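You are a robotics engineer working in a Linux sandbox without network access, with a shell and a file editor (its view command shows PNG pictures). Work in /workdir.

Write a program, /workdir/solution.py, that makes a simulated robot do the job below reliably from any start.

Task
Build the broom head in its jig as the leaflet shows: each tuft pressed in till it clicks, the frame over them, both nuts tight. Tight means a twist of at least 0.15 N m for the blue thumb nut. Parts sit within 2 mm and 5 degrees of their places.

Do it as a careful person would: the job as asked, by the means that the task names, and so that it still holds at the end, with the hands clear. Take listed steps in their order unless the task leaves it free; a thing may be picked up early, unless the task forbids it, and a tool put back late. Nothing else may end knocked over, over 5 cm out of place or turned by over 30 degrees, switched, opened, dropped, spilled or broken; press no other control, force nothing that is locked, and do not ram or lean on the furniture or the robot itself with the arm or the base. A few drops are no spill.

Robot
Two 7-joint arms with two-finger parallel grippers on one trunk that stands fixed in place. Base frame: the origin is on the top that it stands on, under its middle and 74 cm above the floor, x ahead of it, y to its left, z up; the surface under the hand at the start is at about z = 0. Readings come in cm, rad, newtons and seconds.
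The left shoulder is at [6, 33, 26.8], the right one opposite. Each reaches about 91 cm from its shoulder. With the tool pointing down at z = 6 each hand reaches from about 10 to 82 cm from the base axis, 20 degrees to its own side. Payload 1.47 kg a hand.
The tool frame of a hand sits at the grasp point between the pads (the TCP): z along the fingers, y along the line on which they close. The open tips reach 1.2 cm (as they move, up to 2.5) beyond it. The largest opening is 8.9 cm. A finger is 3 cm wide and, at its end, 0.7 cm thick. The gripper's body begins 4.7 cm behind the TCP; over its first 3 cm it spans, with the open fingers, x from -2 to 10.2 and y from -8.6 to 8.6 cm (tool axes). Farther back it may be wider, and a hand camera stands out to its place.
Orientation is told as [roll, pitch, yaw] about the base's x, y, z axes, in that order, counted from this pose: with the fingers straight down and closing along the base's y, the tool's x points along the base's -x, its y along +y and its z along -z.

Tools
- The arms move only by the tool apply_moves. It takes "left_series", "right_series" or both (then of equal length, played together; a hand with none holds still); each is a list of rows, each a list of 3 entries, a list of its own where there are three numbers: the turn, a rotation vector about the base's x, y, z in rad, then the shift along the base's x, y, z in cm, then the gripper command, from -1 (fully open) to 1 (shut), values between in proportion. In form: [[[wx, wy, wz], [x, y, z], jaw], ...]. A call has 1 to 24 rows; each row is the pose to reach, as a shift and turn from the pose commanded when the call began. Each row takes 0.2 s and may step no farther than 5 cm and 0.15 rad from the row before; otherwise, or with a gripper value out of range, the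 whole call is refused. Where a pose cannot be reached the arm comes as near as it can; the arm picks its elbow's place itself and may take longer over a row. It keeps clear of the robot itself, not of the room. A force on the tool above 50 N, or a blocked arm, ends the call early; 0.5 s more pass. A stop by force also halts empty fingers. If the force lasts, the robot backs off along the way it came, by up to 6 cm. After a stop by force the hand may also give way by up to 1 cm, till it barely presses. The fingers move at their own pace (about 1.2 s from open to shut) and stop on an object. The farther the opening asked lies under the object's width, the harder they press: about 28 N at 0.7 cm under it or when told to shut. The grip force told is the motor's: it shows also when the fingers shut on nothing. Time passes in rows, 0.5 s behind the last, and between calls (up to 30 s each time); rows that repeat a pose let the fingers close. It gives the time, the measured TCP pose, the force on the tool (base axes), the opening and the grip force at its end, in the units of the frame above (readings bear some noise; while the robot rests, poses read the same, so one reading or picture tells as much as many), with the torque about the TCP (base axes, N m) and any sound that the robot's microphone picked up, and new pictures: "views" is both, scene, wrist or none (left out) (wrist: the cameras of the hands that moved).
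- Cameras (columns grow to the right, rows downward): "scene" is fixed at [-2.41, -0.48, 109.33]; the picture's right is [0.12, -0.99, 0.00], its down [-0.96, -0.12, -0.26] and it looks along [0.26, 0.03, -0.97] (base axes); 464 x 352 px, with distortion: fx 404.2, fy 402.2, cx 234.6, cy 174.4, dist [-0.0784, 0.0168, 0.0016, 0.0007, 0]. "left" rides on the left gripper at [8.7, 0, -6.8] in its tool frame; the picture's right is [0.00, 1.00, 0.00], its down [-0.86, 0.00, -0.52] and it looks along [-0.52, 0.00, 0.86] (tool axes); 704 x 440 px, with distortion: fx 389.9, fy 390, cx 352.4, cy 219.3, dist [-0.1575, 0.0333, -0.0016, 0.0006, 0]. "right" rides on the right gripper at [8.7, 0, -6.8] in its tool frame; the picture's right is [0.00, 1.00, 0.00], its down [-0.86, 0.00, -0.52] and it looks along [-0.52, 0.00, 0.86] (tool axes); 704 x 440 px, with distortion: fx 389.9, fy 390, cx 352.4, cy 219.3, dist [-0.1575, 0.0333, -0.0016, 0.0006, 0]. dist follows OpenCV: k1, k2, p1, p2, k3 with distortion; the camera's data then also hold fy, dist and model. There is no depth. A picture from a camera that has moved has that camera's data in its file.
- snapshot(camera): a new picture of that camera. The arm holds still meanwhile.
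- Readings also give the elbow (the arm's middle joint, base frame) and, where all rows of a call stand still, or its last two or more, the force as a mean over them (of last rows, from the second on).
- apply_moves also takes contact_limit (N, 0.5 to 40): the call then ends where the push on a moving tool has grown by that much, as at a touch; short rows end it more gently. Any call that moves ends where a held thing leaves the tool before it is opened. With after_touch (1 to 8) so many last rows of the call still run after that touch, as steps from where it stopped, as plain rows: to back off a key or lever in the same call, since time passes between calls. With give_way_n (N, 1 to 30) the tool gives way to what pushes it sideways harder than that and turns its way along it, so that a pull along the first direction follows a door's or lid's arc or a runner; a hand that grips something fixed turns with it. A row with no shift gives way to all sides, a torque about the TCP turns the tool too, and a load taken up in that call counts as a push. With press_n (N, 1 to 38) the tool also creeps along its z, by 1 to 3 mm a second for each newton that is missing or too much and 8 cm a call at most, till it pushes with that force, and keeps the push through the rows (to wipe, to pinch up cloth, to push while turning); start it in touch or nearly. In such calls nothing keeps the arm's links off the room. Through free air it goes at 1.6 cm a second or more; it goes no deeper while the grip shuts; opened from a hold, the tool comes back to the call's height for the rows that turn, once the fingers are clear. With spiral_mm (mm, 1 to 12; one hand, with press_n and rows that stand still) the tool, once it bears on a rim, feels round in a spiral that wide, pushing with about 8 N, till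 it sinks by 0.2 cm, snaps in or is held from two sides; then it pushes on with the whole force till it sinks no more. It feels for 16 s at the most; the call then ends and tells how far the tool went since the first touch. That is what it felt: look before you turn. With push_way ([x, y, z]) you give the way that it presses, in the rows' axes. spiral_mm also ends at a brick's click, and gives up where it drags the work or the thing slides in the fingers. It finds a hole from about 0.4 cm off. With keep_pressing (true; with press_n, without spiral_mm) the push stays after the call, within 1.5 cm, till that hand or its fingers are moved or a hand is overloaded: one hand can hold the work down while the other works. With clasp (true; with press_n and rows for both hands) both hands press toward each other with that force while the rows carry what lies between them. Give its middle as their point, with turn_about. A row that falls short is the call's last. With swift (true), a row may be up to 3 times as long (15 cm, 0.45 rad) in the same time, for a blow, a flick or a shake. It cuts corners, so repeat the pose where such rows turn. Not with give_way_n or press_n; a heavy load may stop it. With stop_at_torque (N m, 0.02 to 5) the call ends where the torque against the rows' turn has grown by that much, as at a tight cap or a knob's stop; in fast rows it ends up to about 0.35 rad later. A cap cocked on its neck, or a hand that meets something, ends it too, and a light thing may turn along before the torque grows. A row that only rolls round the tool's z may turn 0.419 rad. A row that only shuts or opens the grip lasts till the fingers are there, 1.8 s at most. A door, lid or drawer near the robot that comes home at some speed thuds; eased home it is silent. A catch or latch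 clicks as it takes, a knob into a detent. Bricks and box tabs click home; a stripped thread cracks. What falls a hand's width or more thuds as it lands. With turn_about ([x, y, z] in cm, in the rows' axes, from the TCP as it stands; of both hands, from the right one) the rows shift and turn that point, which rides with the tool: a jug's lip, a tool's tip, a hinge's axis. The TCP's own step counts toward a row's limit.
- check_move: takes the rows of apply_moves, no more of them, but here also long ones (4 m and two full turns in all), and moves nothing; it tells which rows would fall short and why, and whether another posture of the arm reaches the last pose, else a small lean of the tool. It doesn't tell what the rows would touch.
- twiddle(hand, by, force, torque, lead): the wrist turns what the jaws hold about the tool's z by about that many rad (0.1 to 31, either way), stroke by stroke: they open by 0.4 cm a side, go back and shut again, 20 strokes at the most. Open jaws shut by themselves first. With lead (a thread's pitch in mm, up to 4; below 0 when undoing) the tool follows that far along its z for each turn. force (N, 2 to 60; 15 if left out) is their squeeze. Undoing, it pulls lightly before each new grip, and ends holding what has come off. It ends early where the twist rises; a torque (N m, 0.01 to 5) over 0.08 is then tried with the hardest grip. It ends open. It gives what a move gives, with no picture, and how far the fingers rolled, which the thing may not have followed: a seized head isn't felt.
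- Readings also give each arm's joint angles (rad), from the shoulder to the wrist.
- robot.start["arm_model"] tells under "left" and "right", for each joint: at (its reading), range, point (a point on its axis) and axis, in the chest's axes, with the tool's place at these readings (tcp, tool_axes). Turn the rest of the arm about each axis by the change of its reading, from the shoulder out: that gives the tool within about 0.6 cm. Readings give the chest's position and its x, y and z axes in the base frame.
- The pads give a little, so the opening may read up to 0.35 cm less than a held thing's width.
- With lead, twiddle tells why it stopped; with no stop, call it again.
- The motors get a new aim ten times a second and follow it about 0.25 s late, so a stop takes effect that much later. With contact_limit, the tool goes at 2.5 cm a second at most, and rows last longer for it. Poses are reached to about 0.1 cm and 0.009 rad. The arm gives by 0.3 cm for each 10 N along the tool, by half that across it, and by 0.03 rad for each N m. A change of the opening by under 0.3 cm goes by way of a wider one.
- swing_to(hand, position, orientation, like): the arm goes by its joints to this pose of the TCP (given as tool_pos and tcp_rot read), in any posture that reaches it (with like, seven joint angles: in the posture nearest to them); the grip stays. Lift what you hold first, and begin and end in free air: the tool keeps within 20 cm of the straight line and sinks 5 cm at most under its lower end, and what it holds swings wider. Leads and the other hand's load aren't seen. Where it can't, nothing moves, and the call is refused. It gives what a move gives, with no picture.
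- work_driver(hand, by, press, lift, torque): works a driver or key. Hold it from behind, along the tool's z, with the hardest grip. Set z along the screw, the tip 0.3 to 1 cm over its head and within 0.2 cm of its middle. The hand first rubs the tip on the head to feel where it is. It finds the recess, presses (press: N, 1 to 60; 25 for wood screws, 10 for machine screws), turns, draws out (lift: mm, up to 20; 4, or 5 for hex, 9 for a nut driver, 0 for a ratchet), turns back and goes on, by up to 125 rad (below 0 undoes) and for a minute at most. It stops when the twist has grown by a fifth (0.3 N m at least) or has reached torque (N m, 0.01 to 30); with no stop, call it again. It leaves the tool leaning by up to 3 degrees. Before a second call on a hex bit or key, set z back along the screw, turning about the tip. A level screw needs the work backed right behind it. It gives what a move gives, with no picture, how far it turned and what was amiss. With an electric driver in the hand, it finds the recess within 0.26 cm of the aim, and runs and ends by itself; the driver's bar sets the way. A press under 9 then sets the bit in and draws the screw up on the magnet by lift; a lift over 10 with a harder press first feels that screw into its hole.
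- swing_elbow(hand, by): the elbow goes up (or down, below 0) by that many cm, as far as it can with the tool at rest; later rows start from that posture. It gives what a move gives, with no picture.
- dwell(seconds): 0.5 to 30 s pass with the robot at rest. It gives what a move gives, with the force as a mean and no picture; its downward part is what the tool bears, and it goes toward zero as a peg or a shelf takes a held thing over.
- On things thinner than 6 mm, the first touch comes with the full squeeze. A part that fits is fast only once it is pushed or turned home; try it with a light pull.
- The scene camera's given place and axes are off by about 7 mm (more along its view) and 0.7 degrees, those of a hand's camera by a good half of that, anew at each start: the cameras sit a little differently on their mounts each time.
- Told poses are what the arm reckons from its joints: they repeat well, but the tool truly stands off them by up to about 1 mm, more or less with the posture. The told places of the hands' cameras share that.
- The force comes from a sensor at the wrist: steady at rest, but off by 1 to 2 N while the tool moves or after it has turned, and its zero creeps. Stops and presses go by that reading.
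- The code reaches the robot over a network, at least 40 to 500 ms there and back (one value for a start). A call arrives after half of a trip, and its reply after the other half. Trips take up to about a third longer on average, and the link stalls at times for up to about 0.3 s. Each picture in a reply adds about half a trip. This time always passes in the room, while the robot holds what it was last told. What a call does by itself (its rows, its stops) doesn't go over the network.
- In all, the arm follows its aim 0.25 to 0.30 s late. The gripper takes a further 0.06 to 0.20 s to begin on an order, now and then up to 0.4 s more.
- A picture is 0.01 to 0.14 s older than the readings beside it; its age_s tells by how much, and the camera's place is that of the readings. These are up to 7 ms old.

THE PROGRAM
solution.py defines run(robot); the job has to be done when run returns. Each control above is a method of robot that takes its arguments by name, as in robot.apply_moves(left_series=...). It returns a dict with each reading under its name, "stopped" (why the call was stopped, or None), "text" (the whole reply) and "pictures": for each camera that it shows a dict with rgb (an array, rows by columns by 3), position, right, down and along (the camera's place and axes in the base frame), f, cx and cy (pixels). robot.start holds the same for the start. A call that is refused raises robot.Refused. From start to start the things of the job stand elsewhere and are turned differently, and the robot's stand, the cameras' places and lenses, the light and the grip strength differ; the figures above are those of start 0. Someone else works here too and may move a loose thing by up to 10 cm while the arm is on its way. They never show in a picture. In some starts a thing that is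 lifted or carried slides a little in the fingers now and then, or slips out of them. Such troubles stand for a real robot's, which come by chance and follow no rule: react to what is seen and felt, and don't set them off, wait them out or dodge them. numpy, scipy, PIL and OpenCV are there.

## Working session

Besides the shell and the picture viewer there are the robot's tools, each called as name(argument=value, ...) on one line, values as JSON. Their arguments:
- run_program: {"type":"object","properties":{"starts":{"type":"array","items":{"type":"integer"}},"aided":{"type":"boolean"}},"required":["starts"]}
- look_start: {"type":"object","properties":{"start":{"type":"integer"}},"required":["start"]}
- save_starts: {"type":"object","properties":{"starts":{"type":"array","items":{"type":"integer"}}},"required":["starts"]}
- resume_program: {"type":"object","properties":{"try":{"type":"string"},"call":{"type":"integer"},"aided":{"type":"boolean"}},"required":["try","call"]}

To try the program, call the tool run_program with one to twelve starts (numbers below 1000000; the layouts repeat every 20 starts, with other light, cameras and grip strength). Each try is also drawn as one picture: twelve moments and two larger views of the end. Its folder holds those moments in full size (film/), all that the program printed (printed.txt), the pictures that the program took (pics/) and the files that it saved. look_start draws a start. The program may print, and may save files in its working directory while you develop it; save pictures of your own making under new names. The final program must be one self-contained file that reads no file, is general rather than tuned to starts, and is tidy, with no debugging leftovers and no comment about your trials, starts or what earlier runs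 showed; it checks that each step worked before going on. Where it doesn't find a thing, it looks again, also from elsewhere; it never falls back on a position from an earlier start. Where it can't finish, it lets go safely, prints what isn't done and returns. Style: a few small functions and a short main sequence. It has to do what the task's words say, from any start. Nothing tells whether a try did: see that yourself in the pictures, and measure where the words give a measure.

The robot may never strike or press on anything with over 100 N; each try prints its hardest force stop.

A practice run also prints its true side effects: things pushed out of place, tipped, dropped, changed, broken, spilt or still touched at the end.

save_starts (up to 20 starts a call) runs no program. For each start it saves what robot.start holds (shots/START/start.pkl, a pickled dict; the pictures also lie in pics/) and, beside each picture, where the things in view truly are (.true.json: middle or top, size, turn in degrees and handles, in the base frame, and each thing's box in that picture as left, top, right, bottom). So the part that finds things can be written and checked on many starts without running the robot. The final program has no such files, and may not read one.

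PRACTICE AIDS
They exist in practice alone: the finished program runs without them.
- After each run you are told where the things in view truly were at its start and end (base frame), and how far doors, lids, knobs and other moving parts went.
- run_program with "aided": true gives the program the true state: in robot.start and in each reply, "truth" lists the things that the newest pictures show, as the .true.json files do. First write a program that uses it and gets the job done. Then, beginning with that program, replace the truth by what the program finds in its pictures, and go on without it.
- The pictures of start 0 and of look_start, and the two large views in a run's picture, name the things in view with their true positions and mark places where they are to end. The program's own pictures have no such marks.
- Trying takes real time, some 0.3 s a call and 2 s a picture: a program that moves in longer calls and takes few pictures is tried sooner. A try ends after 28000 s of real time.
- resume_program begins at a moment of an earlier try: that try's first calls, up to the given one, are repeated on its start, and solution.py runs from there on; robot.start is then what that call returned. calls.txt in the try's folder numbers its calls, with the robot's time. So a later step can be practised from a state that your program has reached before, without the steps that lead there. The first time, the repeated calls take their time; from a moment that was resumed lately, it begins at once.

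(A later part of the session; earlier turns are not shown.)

```bash
cd /workdir; cat src/p2c*.py src/p3*.py
```

```text
def spins(count, span=np.pi):
    return [turn(z=span * k / count) for k in range(count)]


def attitudes(shape):
    """How a part may rest: the turns to try, the height of its middle where known, and turns that look alike."""
    if shape is NUT:
        return [(spins(1), None, spins(1) + [spin @ turn(y=QUARTER) for spin in spins(4)])]
    if shape is FRAME:
        return [(spins(60), FRAME_REST, [shift(y=along) for along in (0, 1, -1, 2, -2)]),
                ([spin @ turn(x=tip) for spin in spins(48) for tip in np.arange(-6, 7) * 0.07], None,
                 [turn(y=roll) for roll in np.arange(4) * QUARTER / 2])]
    return [(spins(6), 4.7, spins(4)),
            ([spin @ turn(y=tip) @ roll for spin in spins(24, 2 * np.pi) for tip in np.arange(7) * 0.31 for roll in spins(2)],
             None, [flip @ roll for flip in (turn(), FLIP) for roll in spins(4)])]


def come_to_rest(part):
    """Rounds a fitted pose: right side up where both sides are alike, and flat where it all but is."""
    if part.shape in (NUT, FRAME) and part.pose[2, 2] < 0:
        part.pose = part.pose @ FLIP
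    if part.shape is NUT:
        part.pose = part.pose @ turn(z=np.arctan2(part.pose[2, 1], part.pose[2, 0]))
    flat = Thing(part.shape, upright(part.pose))
    if abs(flat.corners - part.corners).max() < 0.3:
        part.pose = flat.pose
        for support in (0, BOARD_TOP, FRAME_REST - 0.6):
            if abs(part.bottom - support) < 0.35:
                part.pose = shift(z=support - part.bottom) @ part.pose
    return part


def keep_face(nut, earlier):
    """The two faces of a nut look alike, so its top is taken to be on the side where it was before."""
    alike = [part for part in earlier if part.shape is NUT and near(part.pose, nut.pose, 6, np.inf)]
    before = min(alike, key=lambda part: np.linalg.norm(part.place - nut.place), default=nut)
    if before.axis @ nut.axis < 0:
        nut.pose = nut.pose @ FLIP


class Search:
    """Finds things in a set of views, from the places over the bench on whose colour the views agree."""

    def __init__(self, views, low, high, head=()):
        self.views, self.known = views, []
        self.dice = np.random.default_rng(0)
        self.places = np.moveaxis(np.mgrid[low[0]:high[0]:CELL, low[1]:high[1]:CELL, CELL / 2:17:CELL], 0, -1)
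        self.tops = np.zeros(self.places.shape[:2])     # how high a part can rest at each place
        self.share = {colour: np.zeros(self.places.shape[:3], np.float32) for colour in TINTS}
        seen = np.full(self.places.shape[:3], 0.5, np.float32)
        for view in views:
            behind_head = view.cover(head, margin=2)
            for row, slab in enumerate(self.places):
                pixels = view.project(slab)
                shown = sample(1 - view.fingers, pixels) > sample(behind_head, pixels) * (slab[..., 2] < BLOCK_BOTTOM)
                seen[row] += shown
                for colour, sureness in split_colours(sample(view.rgb, pixels)).items():
                    self.share[colour][row] += sureness * shown
        for hits in self.share.values():
            hits /= seen

    def blank(self, thing, margin, colours=None):
        reach = np.ptp(thing.corners[:, 0]) + margin
        for colour, row in product(colours or [thing.shape.colour],
                                   np.flatnonzero(abs(self.places[:, 0, 0, 0] - thing.corners[:, 0].mean()) < reach)):
            cells = self.share[colour][row] > 0.2
            self.share[colour][row, cells] *= thing.distance(self.places[row, cells]) > margin

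    def note(self, thing):
        """Takes the thing as known: nothing else can be where it is."""
        self.known.append(thing)
        self.blank(thing, 0.2, TINTS)
        if thing.shape not in (ROBOT, WALLS, TUB):
            low, high = thing.corners.min(0) - 3, thing.corners.max(0) + 3
            about = ((low < self.places[:, :, 0]) & (self.places[:, :, 0] < high))[..., :2].all(-1)
            self.tops = np.maximum(self.tops, about * thing.corners[:, 2].max())
        return thing

    def match(self, shape, turns, height=None):
        """The shape in the pose in which it covers most of its colour and has least of it round about."""
        probes = np.random.default_rng(0).uniform(shape.corners.min(0) - [1.5, 1.5, 0],
                                                  shape.corners.max(0) + [1.5, 1.5, 0], (3000, 3))
        gaps = shape.distance(probes)
        probes = np.vstack([probes[gaps.argmin()], probes[gaps < -0.15][:59], probes[abs(gaps - 1) < 0.3][:40]])
        weights = np.repeat([1 / 60, -1 / 40], [60, 40])

        share = self.share[shape.colour]
        contrast = share - 0.7 * ndimage.uniform_filter(share, 13)
        if height is None:
            contrast[self.places[..., 2] > self.tops[..., None] + np.ptp(shape.corners[:, 2]) + 2] = -1
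        else:
            contrast[abs(self.places[..., 2] - probes[0, 2] - height) > CELL / 2] = -1
        likely = np.unravel_index(np.argpartition(-contrast, 3000, axis=None)[:3000], share.shape)
        padded = np.pad(share, [(0, 40), (0, 0), (0, 20)])
        strides = np.array(padded.strides) // padded.itemsize
        seeds, levels = strides @ likely, self.places[likely][:, 2]
        highest = self.tops[likely[:2]] + 1.5 if height is None else np.inf
        scores = np.zeros((len(turns), len(seeds)))
        for score, way in zip(scores, turns):
            cells = np.rint(moved(way, probes - probes[0]) / CELL).astype(int) @ strides
            bottoms = levels + moved(way, shape.corners - probes[0])[:, 2].min()
            resting = (-2 * CELL < bottoms) & (bottoms < highest)
            score[resting] = padded.take(seeds[resting, None] + cells, mode="clip") @ weights
        way, seed = np.unravel_index(scores.argmax(), scores.shape)
        pose = shift(*self.places[likely][seed]) @ turns[way] @ shift(*-probes[0])
        pose[2, 3] = pose[2, 3] if height is None else height
        return Thing(shape, pose)

    def fixture(self, shape, height=0.0, about=0.0, play=0.5):
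        return self.match(shape, [turn(z=about + yaw) for yaw in np.arange(-play, play + 0.01, 0.025)], height)

    def best_of(self, rivals, reaches):
        return max(rivals, key=lambda rival: refine({rival: ON_THE_LEVEL}, self.views, reaches=reaches))

    def possible(self, part, slack=0.0):
        """Whether the part rests on something, and is neither in the bench nor in another thing."""
        borne = any(thing.distance(part.corners).min() < 1.2 + slack
                    for thing in self.known if thing.shape not in (ROBOT, WALLS))
        apart = part.shape is FRAME or all(thing.distance(part.place) > -slack for thing in self.known)
        return borne and apart and part.bottom > -0.5 - slack

    def fit(self, guess, lookalikes, rounds):
        """The best fit to the edges from the guess and from poses round it, and how good it is."""
        views = [view for view in self.views if view.shows(guess.place, [] if guess.shape is FRAME else self.known)]
        best, record = guess, 0
        if len(views) < 2 or not self.possible(guess, slack=1):
            return best, record
        for jolt in [0] + [np.array([0.7, 0.7, 1.2, 0.2, 0.2, 0.2])] * (rounds - 1):
            for rival in [Thing(best.shape, best.pose @ other @ nudge(self.dice.normal(size=6) * jolt)) for other in lookalikes]:
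                fit = refine({rival: ANY_WAY}, views, reaches=(8, 8, 6, 4, 3)) * self.possible(rival)
                if fit > record:
                    best, record = rival, fit
            if record > 0.62:
                break
        fit = refine({best: ANY_WAY}, views, reaches=(4, 3, 2, 2)) * self.possible(best)
        return come_to_rest(best), fit * len(views) / (len(views) + 1)

    def parts(self, shape, count, earlier):
        """Up to so many parts of this shape: first the standing ones, then those that lie, then those that show badly."""
        found, unsure = [], []
        for turns, height, lookalikes in attitudes(shape):
            whole = self.share[shape.colour].copy()
            for _ in range(count - len(found) + 6):
                if len(found) == count:
                    return found
                guess = self.match(shape, turns, height)
                part, fit = self.fit(guess, lookalikes, rounds=1 if height else 6)
                self.blank(guess, 0.7)
                if fit > 0.5:
                    found.append(self.note(part))
                else:
                    unsure.append((part, fit))
            self.share[shape.colour] = whole
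            for part in found:
                self.blank(part, 1.2)
        unsure += [self.fit(replace(part), spins(1), rounds=6) for part in earlier if part.shape is shape]
        for part, fit in sorted(unsure, key=lambda pair: -pair[1]):
            if fit > 0.3 and len(found) < count and all(other.distance(part.place) > 0.5 for other in found):
                found.append(self.note(part))
        return found

# ---------------------------------------------------------------- arms

class Arm:
    """One arm with its gripper and hand camera."""

    def __init__(self, robot, name):
        self.robot, self.name = robot, name
        self.side = 1 if name == "left" else -1
        self.model = robot.start["arm_model"][name]
        self.chest = shift(*robot.start["chest position"])
        self.shoulder = moved(self.chest, self.model["point"][0])
        self.rest = tool_at(35, 38 * self.side, TRAVEL_Z, 1.9 * self.side)
        self.mount = Thing(None, np.eye(4))     # how the camera sits off its told place
        self.opening = FULL_OPENING
        self.heard_click = False
        self.failures = []      # the tool's poses in grasps that failed
        self.read(robot.start)

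    @property
    def resting(self):
        return near(self.pose, self.rest, 3, 0.1)

    def read(self, reply):
        roll, pitch, yaw = reply[self.name + "_tcp_rot"]
        self.pose = (shift(*reply[self.name + "_tool_pos"])
                     @ turn(z=yaw) @ turn(y=pitch) @ turn(x=roll) @ FINGERS_DOWN)
        self.force = np.array(reply[self.name + "_force"])
        self.twist = reply[self.name + "_ft_torque"][2]
        self.width = reply[self.name + "_grip_width"]
        self.joints = np.array(reply[self.name + "_joint angles"])
        self.heard_click |= "snap" in (reply.get("heard") or "")
        self.stopped = reply["stopped"] or ""

    def order(self, control, **arguments):
        """Runs one of the robot's controls. False if it stopped early."""
        try:
            self.read(control(**arguments))
        except self.robot.Refused as refusal:
            raise Trouble(f"the {self.name} arm refused a move: {refusal}") from None
        return not self.stopped

    def chain(self, joints):
        """The tool's pose, and the places and axes of the joints, at these joint angles."""
        pose, places, axes = self.chest, [], []
        for angle, point, axis in zip(joints - self.model["at"], self.model["point"], self.model["axis"]):
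            pose = pose @ shift(*point) @ turn(*angle * np.array(axis)) @ shift(*-np.array(point))
            places.append(moved(pose, point))
            axes.append(pose[:3, :3] @ axis)
        tool = shift(*self.model["tcp"])
        tool[:3, :3] = np.transpose(self.model["tool_axes"])
        return pose @ tool, np.array(places), np.array(axes)

    def posture(self, goal):
        """The joint angles that come nearest to the goal with the elbow upright, that is with the third joint at 0."""
        out = wrist(goal) - self.shoulder
        bearing = np.arctan2(out[1], out[0])
        roll = self.side * (heading(goal) - bearing) % (2 * np.pi) - np.pi
        low, high = np.transpose(self.model["range"]) + [[0.05], [-0.05]]
        joints = np.clip([-self.side * bearing, -0.2, 0, 2.2, 0, 1.1, roll], low, high)
        for _ in range(12):
            tool, places, axes = self.chain(joints)
            gap, twist = offset(tool, goal)
            slopes = np.c_[np.cross(axes, tool[:3, 3] - places), 20 * axes]
            slopes[2] = 0
            step = np.linalg.solve(slopes @ slopes.T + np.eye(7), slopes @ np.r_[gap, 20 * twist])
            joints = np.clip(joints + step / max(1, 2 * abs(step).max()), low, high)
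        return joints

    def play(self, poses, **options):
        """Runs through the poses, one a row. False if the robot stopped early."""
        jaw = 1 - 2 * self.opening / FULL_OPENING
        for first in range(0, len(poses), 24):
            steps = [offset(self.pose, pose) for pose in poses[first:first + 24]]
            options[self.name + "_series"] = [[twist.tolist(), gap.tolist(), jaw] for gap, twist in steps]
            if not self.order(self.robot.apply_moves, views="none", **options):
                return False
        return True

    def line(self, goal, step=4.0, angle=0.13):
        gap, twist = offset(self.pose, goal)
        count = int(max(np.linalg.norm(gap) / step, np.linalg.norm(twist) / angle)) + 1
        return [shift(*gap * share) @ turned(self.pose, twist * share) for share in np.arange(1, count + 1) / count]

    def slide(self, goal, step=4.0, **options):
        if not self.play(self.line(goal, step), **options):
            raise Trouble(f"the {self.name} hand was {self.stopped}")

    def settle(self, goal):
        for _ in range(3):
            if not near(self.pose, goal, 0.025, 0.003):
                self.slide(goal, step=1.0)

    def swing(self, goal, splits=2):
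        """Goes to the goal by the joints; in two halves if the whole way is refused. False if it stopped early."""
        joints, angles = self.posture(goal), Rotation.from_matrix((goal @ FINGERS_DOWN)[:3, :3]).as_euler("xyz")
        try:
            return self.order(self.robot.swing_to, hand=self.name, position=goal[:3, 3].tolist(),
                              orientation=angles.tolist(), like=joints.tolist())
        except Trouble:
            if splits == 0:
                raise
        halfway = self.chain((self.joints + joints) / 2)[0]
        halfway[2, 3] = TRAVEL_Z
        return self.swing(halfway, splits - 1) and self.swing(goal, splits - 1)

    def travel(self, goal):
        """Goes up, over and down to the goal."""
        if abs(self.pose[2, 3] - TRAVEL_Z) > 2:
            self.slide(shift(z=TRAVEL_Z - self.pose[2, 3]) @ self.pose)
        if self.swing(raised(goal)):
            self.slide(goal, step=2.5)
        if self.stopped or not near(self.pose, goal, 0.6, 0.04):
            raise Trouble(f"the {self.name} hand did not get there. {self.stopped}")

    def touch_down(self, depth, force, step=0.1):
        """Sinks slowly by so much, or till it bears on something with that force."""
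        self.play(self.line(shift(z=-depth) @ self.pose, step), contact_limit=force)

    def grip(self, opening):
        self.opening = opening
        self.play([self.pose])

    def look(self):
        self.play([self.pose])
        return View(self, self.robot.snapshot(camera=self.name)["pictures"][self.name])
```

```bash
cd /workdir; cat src/p4*.py src/p5*.py
```

```text
# ---------------------------------------------------------------- the bench

# Where a hand looks from: x and y from the block, and the yaw in degrees; mirrored for the right hand.
LOOKOUTS = [(-14, 0, 0), (-4, -6, 90), (5, 0, 180), (-4, 10, 270), (4, 42, 255), (8, 30, 180), (-2, 22, 100), (-8, 26, 45)]
KIT = {FRAME: 1, YELLOW_TUFT: 4, BLACK_TUFT: 4, NUT: 2}


class Bench:
    """The two arms and all that they have seen."""

    def __init__(self, robot):
        self.arms = [Arm(robot, "left"), Arm(robot, "right")]
        self.block = None
        self.room = [Thing(ROBOT, np.eye(4)), Thing(BENCH_TOP, np.eye(4))]
        self.fixtures, self.loose = [], []
        self.mounted = []       # with poses in the block's frame
        self.surveys = 0
        self.grasp = None

    def on_block(self, seat):
        return Thing(seat.shape, self.block.pose @ seat.pose)

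    def is_at(self, part, seat, height):
        """Whether the part is right over its seat, and no higher than this."""
        gap = part.place - self.on_block(seat).place
        return np.linalg.norm(gap[:2]) < 0.6 and -1 < gap[2] < height

    def head(self):
        return [self.block, *map(self.on_block, self.mounted)]

    def things(self):
        return self.room + [Thing(JIG, self.block.pose)] + self.head() + self.fixtures + self.loose

    def clear_hands(self):
        """Sends both hands to rest; one that finds the other in its way gets a second turn."""
        for arm in self.arms * 2:
            if not arm.resting:
                with suppress(Trouble):
                    arm.travel(arm.rest)

    def bring(self, arm, goal):
        for other in self.arms:
            if other is not arm and not other.resting:
                other.travel(other.rest)
        arm.travel(goal)

    def reaches(self, arm, goal):
        """Whether the arm gets down to the goal with its links clear of the room and of the other arm."""
        out = wrist(goal) - arm.shoulder
        if np.linalg.norm(out) < 19 or np.linalg.norm(out[:2]) > 66:
            return False
        blocks = self.room + [Thing(RESTING_HAND, other.rest) for other in self.arms if other is not arm]
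        for pose in goal, raised(goal):
            reached, joints, _ = arm.chain(arm.posture(pose))
            forearm = np.vstack([joints[2:], np.linspace(joints[3], joints[4], 8)])
            if not near(reached, pose, 0.05, 0.005) or min(thing.distance(forearm).min() for thing in blocks) < 6.5:
                return False
        return True

    def look_round(self, arm, lookouts):
        views = []
        for x, y, yaw in lookouts:
            goal = tool_at(*self.block.place[:2] + [x, arm.side * y], TRAVEL_Z + 1, arm.side * np.radians(yaw))
            if self.reaches(arm, goal):
                self.bring(arm, goal)
                arm.opening = FULL_OPENING
                views.append(arm.look())
        return views

    def find_block(self):
        for arm, y in product(self.arms, (2, 20)):
            with suppress(Trouble):
                self.bring(arm, tool_at(26, arm.side * y, TRAVEL_Z, 0))
                view = arm.look()
                block = Search([view], (10, -45), (65, 45)).fixture(BLOCK)
                if refine({block: ON_THE_LEVEL + 0.02}, [view], reaches=(20, 14, 10, 8)) > 0.3:
                    return Thing(BLOCK, shift(*block.place[:2]))
        raise Trouble("the broom block is nowhere to be seen")

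    def track_head(self, views, freedom, held=()):
        """Brings the head's place up to date, by the block or, once that is covered, by the frame."""
        head = list(map(self.on_block, self.mounted))
        marker = next((thing for thing in head if thing.shape is FRAME), Thing(BLOCK, self.block.pose))
        seat = inverse(self.block.pose) @ marker.pose
        covers = [*held, *(thing for thing in head if thing is not marker)]
        if refine({marker: freedom}, views, covers, reaches=(12, 8, 5, 3, 3)) < 0.3:
            raise Trouble("the broom head is not where it was")
        self.block.pose = marker.pose @ inverse(seat)

    def calibrate(self, search):
        """Finds the empty block and, from how it and the frame show from all sides, how the cameras sit."""
        self.block = search.fixture(BLOCK)
        freedom = {self.block: ON_THE_LEVEL, search.fixture(FRAME, FRAME_REST): ON_THE_LEVEL}
        freedom.update({arm.mount: MOUNT_PLAY for arm in self.arms})
        if refine(freedom, search.views, reaches=(20, 14, 10, 6, 4, 3, 2)) < 0.3:
            raise Trouble("the broom block does not show clearly")

    def place_room(self):
        """Takes the walls' places from the jig's, and gives each hand a resting place between them."""
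        self.room[2:] = Thing(WALLS, self.block.pose), Thing(TUB, self.block.pose)
        for arm in self.arms:
            out = np.clip(arm.side * self.block.place[1] + 55, 38, 58)
            arm.rest = tool_at(50 - 0.4 * out, arm.side * out, TRAVEL_Z, 2 * arm.side)

    def part_at(self, seat, views):
        """The part that the views show on or just over the seat, or None."""
        place = self.on_block(seat)
        others = [self.on_block(other) for other in self.mounted if other is not seat]
        covers = others if seat.shape is FRAME else [thing for thing in others if thing.shape is seat.shape]
        views = [view for view in views if seat.shape is FRAME or view.shows(place.place, others)]
        part = Thing(seat.shape, shift(z=0.4) @ place.pose)
        if views and refine({part: ANY_WAY}, views, covers) > 0.4 and self.is_at(part, seat, 3):
            return come_to_rest(part)
        return None

    def find_fixtures(self, search, earlier):
        """Finds the leaflet and the two tuft boards. Their colours alone leave it open which edge or holder is which."""
        foot = search.fixture(LEAFLET_FOOT).pose
        leaflets = [Thing(LEAFLET, foot @ shift(x, y)) for x in (-0.5, -16.5) for y in (0, 4, -4)]
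        leaflets += [thing for thing in earlier if thing.shape is LEAFLET]
        self.fixtures = [search.note(search.best_of(leaflets, (24, 16, 10, 6, 4)))]
        for _ in range(2):
            guess = search.fixture(HOLDERS, about=heading(self.block.pose), play=0.2).pose
            rivals = [Thing(HOLDERS, guess @ shift(x, y)) for x in (0, 7, -7) for y in (0, 8, -8)]
            rivals += [thing for thing in earlier if thing.shape is HOLDERS and near(thing.pose, guess, 15, np.inf)]
            holders = search.best_of(rivals, (8, 4, 2))
            self.fixtures += [search.note(holders), Thing(BOARD, holders.pose)]

    def find_all(self, search, seat):
        earlier, self.fixtures = self.fixtures + self.loose, []
        self.loose = list(filter(None, [self.part_at(seat, search.views)]))
        for thing in self.things():
            search.note(thing)
        search.blank(Thing(ROBOT, np.eye(4)), 2.5, TINTS)
        search.blank(Thing(TUB, self.block.pose @ np.diag([1, 1, 3, 1])), 1.2)
        self.find_fixtures(search, earlier)
        for shape, count in KIT.items():
            self.loose += search.parts(shape, count - sum(part.shape is shape for part in self.mounted + self.loose), earlier)
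        for part in self.loose:
            if part.shape is NUT:
                keep_face(part, earlier)

    def survey(self, seat):
        """Looks the bench over with both hands, each time from other places, and finds all that is on it."""
        if self.block is None:
            self.block = self.find_block()
            self.place_room()
        elsewhere = np.array([2, 5, 30]) * (0, 1, -1, 2)[self.surveys % 4]
        self.surveys += 1
        views = [view for arm in self.arms for view in self.look_round(arm, LOOKOUTS + elsewhere)]
        area = (0, self.block.place[1] - 69), self.block.place[:2] + [34, 62]
        if self.mounted:
            self.track_head(views, ON_THE_LEVEL / 8)
        else:
            self.calibrate(Search(views, *area))
            self.place_room()
        self.find_all(Search(views, *area, self.head()), seat)


# ---------------------------------------------------------------- grasp planning

CLEARANCE = 0.12
SQUEEZE = 0.9
SLANTS = np.radians(np.linspace(-60, 60, 17))
# Where a part may sit on the pads: how far from their middle line and how far in from their tips.
PAD_SPOTS = list(product((0, 0.5, -0.5, 1, -1, 1.4, -1.4), (1.6, 1, 0.6, 0.3, 0, -0.3)))


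@dataclass
class Grasp:
    part: Thing
    hold: np.ndarray    # the tool's pose in the part's frame
    width: float
    effort: float
    room: float = 0.9   # how much wider the fingers open
    arm: Arm = None

    @property
    def opening(self):
        return self.width + self.room

    @property
    def shut(self):
        """The opening that squeezes the part, also once it has turned square to the pads."""
        return min(self.width, 4.6 if self.part.shape is FRAME else 2.45) - SQUEEZE

    @property
    def holds(self):
        return self.arm.opening == self.shut and self.shut + 0.45 < self.arm.width < self.width + 0.45

    @property
    def held(self):
        return Thing(self.part.shape, self.arm.pose @ inverse(self.hold))


def mounting_grasps(part):
    """Grasps from straight above. On a tuft the fingers sit off its middle, to stay clear of its neighbour."""
    if part.axis[2] < 0.8:
        return []
    if part.shape is NUT:
        return [Grasp(part, spin @ tool_at(0, 0, height, 0), 2.4, effort)
                for spin in spins(16, 2 * np.pi) for height, effort in ((1.75, 0), (2.6, 2))]
    hold, width = (tool_at(0, 0, 2.0, QUARTER), 4.6) if part.shape is FRAME else (tool_at(-0.6, 0, 3.8, 0), 2.45)
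    return [Grasp(part, spin @ hold, width, 0) for spin in spins(2, 2 * np.pi)]


def pinches(shape):
    """Where two pads can pinch a shape: the height on its axis, the line of closing, the width and the effort."""
    if shape is NUT:
        return [(0, spin[:3, 1], 2.4, 0) for spin in spins(12, 2 * np.pi)] + [(0, UP, 2.0, 0), (0, -UP, 2.0, 0)]
    if shape is FRAME:
        return []
    return [(height, spin[:3, 1], width, (3.2 - height) / 2)
            for height in (3.2, 1.2, -0.6) for spin, width in zip(spins(4, 2 * np.pi), [2.45, 2.25] * 2)]


def slanting_grasps(part):
    """Grasps on any two opposite faces with the hand at a slant, by the middle or by an edge of the pads."""
    for height, normal, width, effort in pinches(part.shape):
        point, across = moved(part.pose, height * UP), part.pose[:3, :3] @ normal
        if abs(across[2]) > 0.75:
            continue
        level = tool_at(*point, np.arctan2(-across[0], across[1])) @ turn(x=-np.arcsin(across[2]))
        for slant, (aside, inset) in product(SLANTS, PAD_SPOTS):
            tool = level @ turn(y=slant) @ shift(aside, 0, inset - fingertip(width))
            risk = 2 * slant ** 2 + 6 * abs(across[2]) + 4 / 9 ** inset + 4 / 9 ** (1.6 - abs(aside))
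            if clears_bench(tool, width) and part.distance(moved(tool, hand_points(width + Grasp.room))).min() > -0.1:
                yield Grasp(part, inverse(part.pose) @ tool, width, effort + risk)


def rough_grasps(part):
    """Grasps at random and not square to the part. They will do to draw it out of a tight corner."""
    dice = np.random.default_rng(0)
    points = moved(part.pose, np.vstack([lattice(solid.min(0), solid.max(0), 0.4) for solid in part.shape.solids]))
    for _ in range(8000):
        middle = points[np.linalg.norm(points - dice.choice(points), axis=1) < 2.5].mean(0)
        tool = turned(tool_at(*middle, dice.uniform(0, 2 * np.pi)), dice.normal(0, [0.4, 0.4, 0]))
        local = moved(inverse(tool), points)
        across = local[(abs(local[:, 0]) < 1.6) & (abs(local[:, 2]) < 2), 1]
        width, inset = np.ptp(across), dice.uniform(0.2, 1)
        tool = tool @ shift(0, across.min() + width / 2, inset - fingertip(width))
        if width < 7 and abs(tool[2, 1]) < 0.5 and clears_bench(tool, min(width, 2.5)):
            yield Grasp(part, inverse(part.pose) @ tool, width, width + 6 * abs(tool[2, 1]) + 4 / 9 ** inset)


def clears_bench(tool, width):
    return moved(tool, hand_points(width + Grasp.room))[:, 2].min() > CLEARANCE


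def laid_down(grasp, attitudes):
    """The part's pose on the bench at the origin, in the first attitude that the grasp allows; or None."""
    for attitude in attitudes:
        pose = shift(*-attitude[:2, 3], -Thing(grasp.part.shape, attitude).bottom) @ attitude
        if (pose @ grasp.hold)[2, 2] < -0.45 and clears_bench(pose @ grasp.hold, grasp.width):
            return pose
    return None


def tipped(grasp, *angles):
    """The attitudes of the part when it is tipped from upright, to either side, about the line of closing."""
    return [turn(*sign * angle * grasp.hold[:3, 1]) for angle in angles for sign in (1, -1)]


def stood_up(grasp):
    """As laid_down, but upright. A nut falls onto its face if it is let go leaning that way."""
    return laid_down(grasp, tipped(grasp, 0, 0.53) if grasp.part.shape is NUT else [turn()])


def laid_aside(grasp):
    """As laid_down, but as the part lies now or, if that is upside down, on its side."""
    return laid_down(grasp, tipped(grasp, QUARTER, 1.83, 1.97) if grasp.part.axis[2] < -0.8 else [grasp.part.pose])


def crowding(bench, grasp, pose):
    """How near the open hand comes to other things with the part in this pose; infinite if it would touch one."""
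    points = moved(pose @ grasp.hold, hand_points(grasp.opening))
    gaps = np.array([thing.distance(points).min() for thing in bench.things()
                     if thing is not grasp.part and thing.distance(points[::20]).min() < 6])
    return (0.4 / gaps).sum() if (gaps > CLEARANCE).all() else np.inf


def free_spots(bench, grasp):
    """Level places on the bench or on a board; first the roomy ones that are near and easy to reach."""
    x, y, _ = bench.block.place
    spots = lattice([18, y - 44, 0], [x + 16, y + 44, 0], 3)
    room = np.full(len(spots), 7.0)
    for thing in bench.things():
        if thing.shape is BOARD:
            inside = (thing.shape.corners.max(0) - abs(moved(inverse(thing.pose), spots)))[:, :2].min(1)
            spots[inside > 0, 2] = BOARD_TOP
            room = np.minimum(room, 1.5 * abs(inside))
        elif thing is not grasp.part and thing.shape is not BENCH_TOP:
            room = np.minimum(room, thing.distance(spots * [1, 1, 0] + UP))
    stretch = abs(np.linalg.norm((spots - grasp.arm.shoulder)[:, :2], axis=1) - 42)
    efforts = stretch / 6 + np.linalg.norm(spots - grasp.part.place, axis=1) / 30 - room
    return [spots[index] for index in np.argsort(efforts) if room[index] > 2.5]


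def find_spot(bench, rest, grasps, next_arms):
    """A pose like this one at the origin, but where there is room for the grasps and one of the next arms reaches."""
    spots = (spot for spot in free_spots(bench, grasps[0])
             if any(bench.reaches(arm, tool_at(*spot + 3 * UP, np.pi)) for arm in next_arms))
    for spot in islice(spots, 0 if rest is None else 60):
        poses = [shift(*spot) @ spin @ rest for spin in spins(12, 2 * np.pi)]
        efforts = [sum(crowding(bench, grasp, pose) for grasp in grasps) for pose in poses]
        for index in np.argsort(efforts):
            if efforts[index] < 5 and all(bench.reaches(grasps[0].arm, poses[index] @ grasp.hold) for grasp in grasps):
                return poses[index]
    return None


def ways_to_take(bench, grasp, arms):
    """The grasp with each arm and opening, and what it costs then. Those that have failed cost more or are left out."""
    tool = grasp.part.pose @ grasp.hold
    for room in (1.8, 0.9):
        effort = grasp.effort + 1.5 / room + crowding(bench, replace(grasp, room=room), grasp.part.pose)
        for arm in arms:
            stretch = abs(np.linalg.norm(wrist(tool) - arm.shoulder) - 38) / 15
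            failures = [1 + 3 * near(pose, tool, 2, 0.6) for pose in arm.failures
                        if np.linalg.norm(wrist(pose) - wrist(tool)) < 5]
            if effort < np.inf and len(failures) < 2:
                yield replace(grasp, arm=arm, room=room, effort=effort + stretch + sum(failures))


def workable(bench, grasps, arms):
    """The grasps that one of the arms can take, the easy ones first."""
    grasps.sort(key=lambda grasp: grasp.effort)
    for first in range(0, len(grasps), 300):
        options = [way for grasp in grasps[first:first + 300] for way in ways_to_take(bench, grasp, arms)]
        for grasp in sorted(options, key=lambda option: option.effort):
            if bench.reaches(grasp.arm, grasp.part.pose @ grasp.hold):
                yield grasp


def plan_grasp(bench, seat):
    """A grasp on a part for the seat, and where to set it down first if it can't be mounted from that grasp.

    Such a part is stood up in the clear or, failing that, laid where there is room to stand it up next.
    """
    parts = [part for part in bench.loose if part.shape is seat.shape]
    parts = [part for part in parts if bench.is_at(part, seat, 9)] or parts
    fitters = [arm for arm in bench.arms if bench.reaches(arm, tool_at(*bench.on_block(seat).place + 2 * UP, np.pi))]
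    straight = [grasp for part in parts for grasp in mounting_grasps(part)]
    for grasp in workable(bench, straight, fitters):
        return grasp, None

    grasps = straight + [grasp for part in parts for grasp in slanting_grasps(part)]
    righting = [grasp for grasp in grasps if stood_up(grasp) is not None]
    for grasp in islice(workable(bench, righting, bench.arms), 8):
        if (spot := find_spot(bench, stood_up(grasp), [grasp], fitters)) is not None:
            return grasp, spot
    for choice in grasps, (grasp for part in parts for grasp in rough_grasps(part)):
        for grasp in islice(workable(bench, [grasp for grasp in choice if laid_aside(grasp) is not None], bench.arms), 8):
            sequels = [sequel for sequel in righting if sequel.part is grasp.part and laid_aside(sequel) is not None]
            if (spot := find_spot(bench, laid_aside(grasp), [grasp] + sequels[:1], bench.arms)) is not None:
                return grasp, spot
    raise Trouble("none is in sight and in reach")
```

```bash
cd /workdir; cat src/p6*.py src/p7*.py; cat dev/log.py
```

```text
# ---------------------------------------------------------------- handling

def take(bench, grasp):
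    """Checks from close by that the part is still there, and grips it."""
    arm, part, tool = grasp.arm, grasp.part, grasp.part.pose @ grasp.hold
    bench.grasp = grasp
    arm.failures.append(tool)
    arm.grip(grasp.opening)
    bench.bring(arm, tool @ shift(z=-6))
    bench.loose.remove(part)
    view, seen = arm.look(), replace(part)
    fit = refine({seen: ON_THE_LEVEL / 4}, [view], reaches=(10, 6, 4))
    if view.shows(part.place, bench.things()) and (fit < 0.25 or not near(seen.pose, part.pose, 0.6, np.inf)):
        raise Trouble("it is no longer where it was")
    arm.slide(tool @ shift(z=-4))
    arm.slide(tool, step=0.4, contact_limit=6)
    arm.settle(tool)
    arm.grip(grasp.shut)
    if not grasp.holds:
        raise Trouble("the fingers missed it")
    arm.failures.pop()


def slid(part, tool):
    """The part as it is, and as it may have slid or turned between the pads."""
    slides = [shift(z=0.3 * steps) for steps in (0, 1, -1, 2, -2, 3, -3, 4, -4)]
    for steps in (1, -1, 2, -2):
        slides.append(tool @ shift(x=0.4 * steps) @ inverse(tool))
        if part.shape is not NUT:
            slides.append(tool @ turn(y=0.08 * steps) @ inverse(tool))
    return [Thing(part.shape, slide @ part.pose) for slide in slides]


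def refit_hold(grasp, view, covers=()):
    """Sees how the part sits in the fingers by now."""
    if not grasp.holds:
        raise Trouble("it slipped out of the fingers")
    tool = grasp.arm.pose
    for _ in range(3):
        rivals = slid(grasp.held, tool)
        fits = [refine({rival: IN_THE_HAND}, [view], covers, (8, 5, 3, 2), pivot=tool) for rival in rivals]
        best = np.argmax(fits) if max(fits) > fits[0] + min(0.1, 0.3 * (1 - fits[0])) else 0
        if fits[best] > 0.25:
            grasp.hold = inverse(rivals[best].pose) @ tool
        if best == 0:
            return


def let_go(bench):
    """Opens the hand and draws it back."""
    grasp, bench.grasp = bench.grasp, None
    with suppress(Trouble):
        grasp.arm.grip(max(grasp.width, grasp.arm.width) + 0.9)
        if grasp.arm.pose[2, 3] < TRAVEL_Z - 4:
            grasp.arm.slide(grasp.arm.pose @ shift(z=-4), step=1.0)


def set_down(bench, spot):
    grasp, arm = bench.grasp, bench.grasp.arm
    bench.bring(arm, shift(z=3) @ spot @ grasp.hold)
    refit_hold(grasp, arm.look())
    arm.settle(shift(z=2) @ spot @ grasp.hold)
    arm.touch_down(3.5, 3, step=0.15)
    bench.loose.append(grasp.held)
    let_go(bench)


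def fetch(bench, seat):
    """Grips a part for the seat the right way, by way of other places where need be."""
    for _ in range(4):
        grasp, spot = plan_grasp(bench, seat)
        take(bench, grasp)
        if spot is None:
            return
        set_down(bench, spot)
        bench.survey(seat)
    raise Trouble("it cannot be stood up")


def places_to_leave(bench, grasp):
    """Where a held part can be put away: in the clear, if possible upright, or else where it came from."""
    for rest in stood_up(grasp), laid_down(grasp, [grasp.part.pose]):
        if grasp.part.shape is not FRAME and (spot := find_spot(bench, rest, [grasp], bench.arms)) is not None:
            yield spot
    yield grasp.part.pose


def back_off(bench, seat):
    """Ends a step that failed: leaves a part that has entered its seat there, and sets any other down."""
    grasp = bench.grasp
    if grasp and grasp.holds and not bench.is_at(grasp.held, seat, INSIDE[seat.shape]):
        for spot in takewhile(lambda _: grasp.holds, places_to_leave(bench, grasp)):
            with suppress(Trouble):
                set_down(bench, spot)
        if grasp.holds:
            with suppress(Trouble):
                grasp.arm.touch_down(grasp.held.bottom + 0.5, 3, step=0.3)
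    if bench.grasp:
        let_go(bench)


# ---------------------------------------------------------------- the job

# How far over its seat a part first meets the head, and how far at most once it is inside.
RIM = {YELLOW_TUFT: 0.9, BLACK_TUFT: 0.9, FRAME: 7.3, NUT: 1.5}
INSIDE = {YELLOW_TUFT: 0.5, BLACK_TUFT: 0.5, FRAME: 0.5, NUT: 1.1}
# Where to try for a hole, across and along the row, from where it shows.
PECKS = [(0, 0), (0, 0), (0, 0.14), (0, -0.14), (0.12, 0.07), (-0.12, -0.07), (0.12, -0.07), (-0.12, 0.07),
         (0, 0.28), (0, -0.28), (0, 0.42), (0, -0.42)]
PITCH = 0.125
NUT_HOLD = 1.8      # the TCP's height over a seated nut while it is turned
SNUG, FIRM, TIGHT = 0.1, 0.21, 0.28     # N m
WRIST_RANGE = np.array([-2.95, 2.95])


class Fitting:
    """A held part on its way into its seat. The hand's camera faces the open end of the row."""

    def __init__(self, bench, seat):
        self.bench, self.seat, self.grasp, self.arm = bench, seat, bench.grasp, bench.grasp.arm
        self.side = np.sign(-heading(self.arm.pose) if self.inside or seat.shape is FRAME else seat.place[1])
        seat.pose = shift(*seat.place) @ turn(z=-self.side * QUARTER - heading(self.grasp.hold))

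    @property
    def height(self):
        return self.grasp.held.place[2] - self.seat.place[2]

    @property
    def inside(self):
        return self.bench.is_at(self.grasp.held, self.seat, INSIDE[self.seat.shape])

    def tool(self, height, across=0.0, along=0.0):
        """The tool's pose with the part so high over its seat and so far aside."""
        return self.bench.block.pose @ shift(across, along, height) @ self.seat.pose @ self.grasp.hold

    def line_up(self):
        view = self.arm.look()
        hiders = [self.bench.on_block(seat) for seat in self.bench.mounted if self.seat.shape in (seat.shape, FRAME)]
        refit_hold(self.grasp, view, hiders)
        if self.seat.shape is not FRAME:
            self.bench.track_head([view], ACROSS_THE_ROW, [self.grasp.held])

    def feel_in(self, force, beside=0.0):
        """Carries the part over and lowers it with a light touch; where it sticks, lifts it and tries next to there."""
        rim = RIM[self.seat.shape]
        self.bench.bring(self.arm, self.tool(rim + 2.5, 0, beside))
        for aside in PECKS:
            self.arm.settle(self.tool(rim + 2.5, 0, beside))
            self.line_up()
            self.arm.settle(self.tool(rim + 0.5, *aside))
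            self.arm.touch_down(rim + 1, force)
            if self.inside or self.arm.heard_click:
                return
            if self.seat.shape not in (FRAME, NUT):     # a tuft sticks right at the rim
                self.grasp.hold = shift(z=self.height - rim) @ self.grasp.hold
            self.arm.slide(shift(z=rim + 1 - self.height) @ self.arm.pose, step=0.5)
        raise Trouble("it does not go in")

    def press(self):
        """Presses a tuft in till it clicks. It is lined up beside its socket, where its plug shows best."""
        for _ in range(3):
            if not self.inside:
                self.feel_in(7, beside=2 * self.side)
            for force in (10, 18):
                self.arm.touch_down(self.height + 1, force)
                if any(arm.heard_click for arm in self.bench.arms):
                    return
            self.arm.slide(shift(z=1.5) @ self.arm.pose, step=0.2, contact_limit=6)
        raise Trouble("it does not click")

    def lower(self):
        """Lowers the frame over the tufts and the studs onto the block."""
        if not self.inside:
            self.feel_in(5)
        if self.height > 0.1:
            self.arm.touch_down(0.7, 8)

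    def regrip(self, axis, yaw):
        self.arm.grip(self.grasp.width + 0.9)
        self.arm.play(self.arm.line(tool_at(*axis[:2], self.seat.place[2] + NUT_HOLD, yaw), angle=0.4), swift=True)
        self.arm.grip(self.grasp.shut)
        if not self.grasp.holds:
            raise Trouble("it came off the stud")

    def stroke(self, angle, snug):
        """Turns the nut by the angle, in small steps once it is snug. Returns the twist that it takes at the end."""
        arm = self.arm
        slack, end = arm.twist, shift(z=-0.08) @ turned(arm.pose, angle * UP)
        if snug or not arm.play(arm.line(end, angle=0.2), swift=True, stop_at_torque=SNUG):
            for _ in arm.line(end, angle=0.05):
                arm.play([turned(arm.pose, -0.05 * UP)])
                if arm.twist - slack > TIGHT:
                    break
        return arm.twist - slack

    def screw(self):
        """Runs a nut down in quarter turns, which keep the fingers clear of the tufts, and tightens it."""
        if not self.inside:
            self.feel_in(4)
        arm, axis, height, twist = self.arm, self.grasp.held.place, max(self.height, 0), 0
        stops = heading(arm.pose) - arm.side * arm.joints[6] + WRIST_RANGE
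        start, finish = np.clip(heading(self.bench.block.pose) + QUARTER * (np.array([0.5, -0.5]) - self.side), *stops)
        for _ in range(int((height / PITCH + 3) * 2 * np.pi / max(start - finish, 0.5))):
            self.regrip(axis, start)
            before, twist = twist, self.stroke(finish - start, snug=twist > SNUG)
            if twist > TIGHT or min(before, twist) > FIRM:
                return
        if height > 0.4:
            raise Trouble("it does not get tight")
        self.grasp.hold, self.grasp.part.pose = FLIP @ tool_at(0, 0, NUT_HOLD, 0), self.grasp.part.pose @ FLIP
        arm.slide(shift(z=3) @ arm.pose, step=0.2, contact_limit=4)
        raise Trouble("it slid down the stud and its thread does not take, so it has to be turned over")


def check_seated(bench, arm, seat):
    """Looks from all sides whether the part has gone all the way down."""
    views = bench.look_round(arm, LOOKOUTS[:4])
    if seat.shape is NUT:
        bench.track_head(views, ON_THE_LEVEL / 8)
    part = bench.part_at(seat, views)
    if (part is None and seat.shape is FRAME) or (part and not bench.is_at(part, seat, 0.17)):
        raise Trouble("it is not all the way down")


def mount(bench, seat, drive_home):
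    """Fetches a part and fits it. After a mishap, looks the bench over and tries again."""
    for arm in bench.arms:
        arm.heard_click = False
    for attempt in range(8):
        try:
            if attempt or not bench.mounted or seat.shape is FRAME:
                bench.survey(seat)
            fetch(bench, seat)
            fitting = Fitting(bench, seat)
            drive_home(fitting)
            let_go(bench)
            if seat.shape in (FRAME, NUT):
                check_seated(bench, fitting.arm, seat)
            bench.mounted.append(seat)
            return True
        except Trouble as trouble:
            print(f"Trouble with a {seat.shape.name}: {trouble}")
            back_off(bench, seat)
    return False


def leaflet_steps():
    """The seats, in the block's frame and in the leaflet's order, each with what drives its part home."""
    return ([(Thing(YELLOW_TUFT, shift(0, y, 11.2)), Fitting.press) for y in SOCKETS[[3, 4, 2, 5]]]
            + [(Thing(BLACK_TUFT, shift(0, y, 11.2)), Fitting.press) for y in SOCKETS[[1, 0, 6, 7]]]
            + [(Thing(FRAME, shift(z=8.9)), Fitting.lower)]
            + [(Thing(NUT, shift(0, y, 10.5)), Fitting.screw) for y in STUDS])


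def run(robot):
    bench, steps = Bench(robot), leaflet_steps()
    bench.clear_hands()
    while steps and mount(bench, *steps[0]):
        steps.pop(0)
    bench.clear_hands()
    print("Not fitted: " + ", ".join(seat.shape.name for seat, _ in steps) if steps else "The broom head is built.")


# ---- dev logging
import pickle as _pk, time as _time, traceback as _tb
np.set_printoptions(suppress=True,precision=2,linewidth=200)
_S=dict(t=0,truth={},n=0,bench=None,calls=0)
def L(*a):
    with open('log.txt','a') as f: print('%4d %6.0f'%(_S['calls'],_S['t']),*a,file=f)
def _truth(r):
    _S['t']=r.get('time',_S['t'])
    if _S['t']>3600: raise RuntimeError('cap')
    if r.get('truth'): _S['truth']=r['truth']
def _tr(th):
    key={'yellow':'yellow br','black':'black br','blue':'nut','white':'frame','red':'block'}[th.shape.colour]
    c=[t for t in _S['truth'] if key in t['name']]
    if not c: return ''
    t=min(c,key=lambda t:np.linalg.norm(th.place-t['centre']))
    return 'err %s tilt %s/%.0f dyaw %.0f'%(th.place-t['centre'],t.get('tilt'),np.degrees(np.arccos(np.clip(th.pose[2,2],-1,1))),(np.degrees(heading(th.pose))-t['yaw']+45)%90-45)
_N={v:k for k,v in list(globals().items()) if isinstance(v,Shape)}
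def _pack(ts): return [(_N[t.shape],t.pose.copy()) for t in ts]
def _wrap(owner,name,before=None,after=None):
    f=getattr(owner,name) if owner else globals()[name]
    def g(*a,**k):
        s=before(*a,**k) if before else None
        r=f(*a,**k)
        if after: after(r,s,*a,**k)
        return r
    if owner: setattr(owner,name,g)
    else: globals()[name]=g
def _rd(arm,r):
    _truth(r)
    if r.get('heard') or r.get('stopped'): L('     .',arm.name[0],r.get('heard'),(r.get('stopped') or '')[:150],r[arm.name+'_tool_pos'],r[arm.name+'_force'])
_wrap(Arm,'read',_rd)
def _cnt(*a,**k): _S['calls']+=1
_wrap(Arm,'order',_cnt)
def _look(self):
    self.play([self.pose]); r=self.robot.snapshot(camera=self.name); _truth(r); _cnt()
    p=r['pictures'][self.name]; b=_S['bench']; _S['n']+=1
    d=dict(arm=self.name,pose=self.pose,width=self.width,pic={**p,'rgb':cv2.imencode('.png',p['rgb'])[1]},truth=r.get('truth'),mount=self.mount.pose,
      block=b.block and b.block.pose,mounted=_pack(b.mounted),grasp=b.grasp and (_N[b.grasp.part.shape],b.grasp.part.pose,b.grasp.hold,b.grasp.holds))
    _pk.dump(d,open('v%03d.pkl'%_S['n'],'wb'))
    return View(self,p)
Arm.look=_look
_wrap(Bench,'__init__',after=lambda r,s,b,rob:_S.update(bench=b))
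_Q=[]
_wrap(None,'refine',after=lambda r,s,*a,**k:_Q.append(round(float(r),2)))
def _state(b):
    _pk.dump(dict(lists=[_pack(x) for x in(b.room,b.fixtures,b.loose,b.mounted,[b.block])],rest=[a.rest for a in b.arms],mounts=[a.mount.pose for a in b.arms],surveys=b.surveys),open('state%04d.pkl'%_S['calls'],'wb'))
def _sv(r,s,b,seat):
    L('SURVEY v%d-%d'%(s+1,_S['n']),'block',b.block.place[:2],_tr(b.block),'loose',len(b.loose),'mounted',len(b.mounted))
    for p in b.loose: L('       *',p.shape.name,p.place,_tr(p))
_wrap(Bench,'survey',lambda *a:_S['n'],_sv)
def _tk(b,g):
    _Q.clear(); L('  take',g.arm.name,g.part.shape.name,g.part.place,'tilt %.0f tool %.0f effort %.1f room %.1f'%(*np.degrees(np.arccos(np.clip([g.part.pose[2,2],-(g.part.pose@g.hold)[2,2]],-1,1))),g.effort,g.room)); return g.part.place.copy()
_wrap(None,'take',_tk,lambda r,s,b,g:L('    taken v%d'%_S['n'],_Q[-1:],'w',g.arm.width,_tr(g.held)))
def _rh(r,s,g,view,covers=()):
    d=inverse(g.hold)@s; a=inverse(g.hold)[:3,3]-inverse(s)[:3,3]
    L('    hold v%d'%_S['n'],_Q[0],max(_Q),len(_Q)//17,'d',a,np.degrees(Rotation.from_matrix(d[:3,:3]).as_rotvec()).round(1),_tr(g.held))
_wrap(None,'refit_hold',lambda g,*a:(_Q.clear(),g.hold.copy())[1],_rh)
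_wrap(Bench,'track_head',lambda b,*a:b.block.pose.copy(),lambda r,s,b,*a:L('    head',_Q[-1],(b.block.place-s[:3,3])[:2],'%.2f'%np.degrees(heading(b.block.pose)),_tr(b.block)[:18]))
def _td(r,s,arm,*a,**k):
    g=_S['bench'].grasp; L('    touch',a,'z %.2f>%.2f'%(s[2],g.held.place[2]),'xy',(g.held.place-s)[:2],'F',arm.force,_tr(g.held))
_wrap(Arm,'touch_down',lambda *a,**k:_S['bench'].grasp.held.place,_td)
_wrap(Bench,'part_at',after=lambda r,s,b,seat,v:r and L('    at_seat',r.place-b.on_block(seat).place,_Q[-1],_tr(r)))
_wrap(None,'set_down',lambda b,spot:L('  set_down',spot[:3,3]))
_wrap(Fitting,'stroke',after=lambda r,s,f,*a,**k:L('      stroke %.2f tw %.2f'%(r,f.arm.twist),'F',f.arm.force,'w',f.arm.width,'j7 %.2f'%f.arm.joints[6],_tr(f.bench.on_block(f.seat))))
def _mb(b,seat,*a):
    if b.block: _state(b)
    L('MOUNT',len(b.mounted),seat.shape.name,seat.place)
_wrap(None,'mount',_mb,lambda r,s,b,seat,*a:L('  ->',r,_tr(b.on_block(seat)),'tw',[a.twist for a in b.arms]))
_wrap(None,'back_off',lambda b,seat:L('TROUBLE v%d'%_S['n'],_Q[-1:],_tb.format_exc().strip().split('\n')[-1][:400],[f.name for f in _tb.extract_tb(__import__('sys').exc_info()[2]) if f.name!='g']))
```

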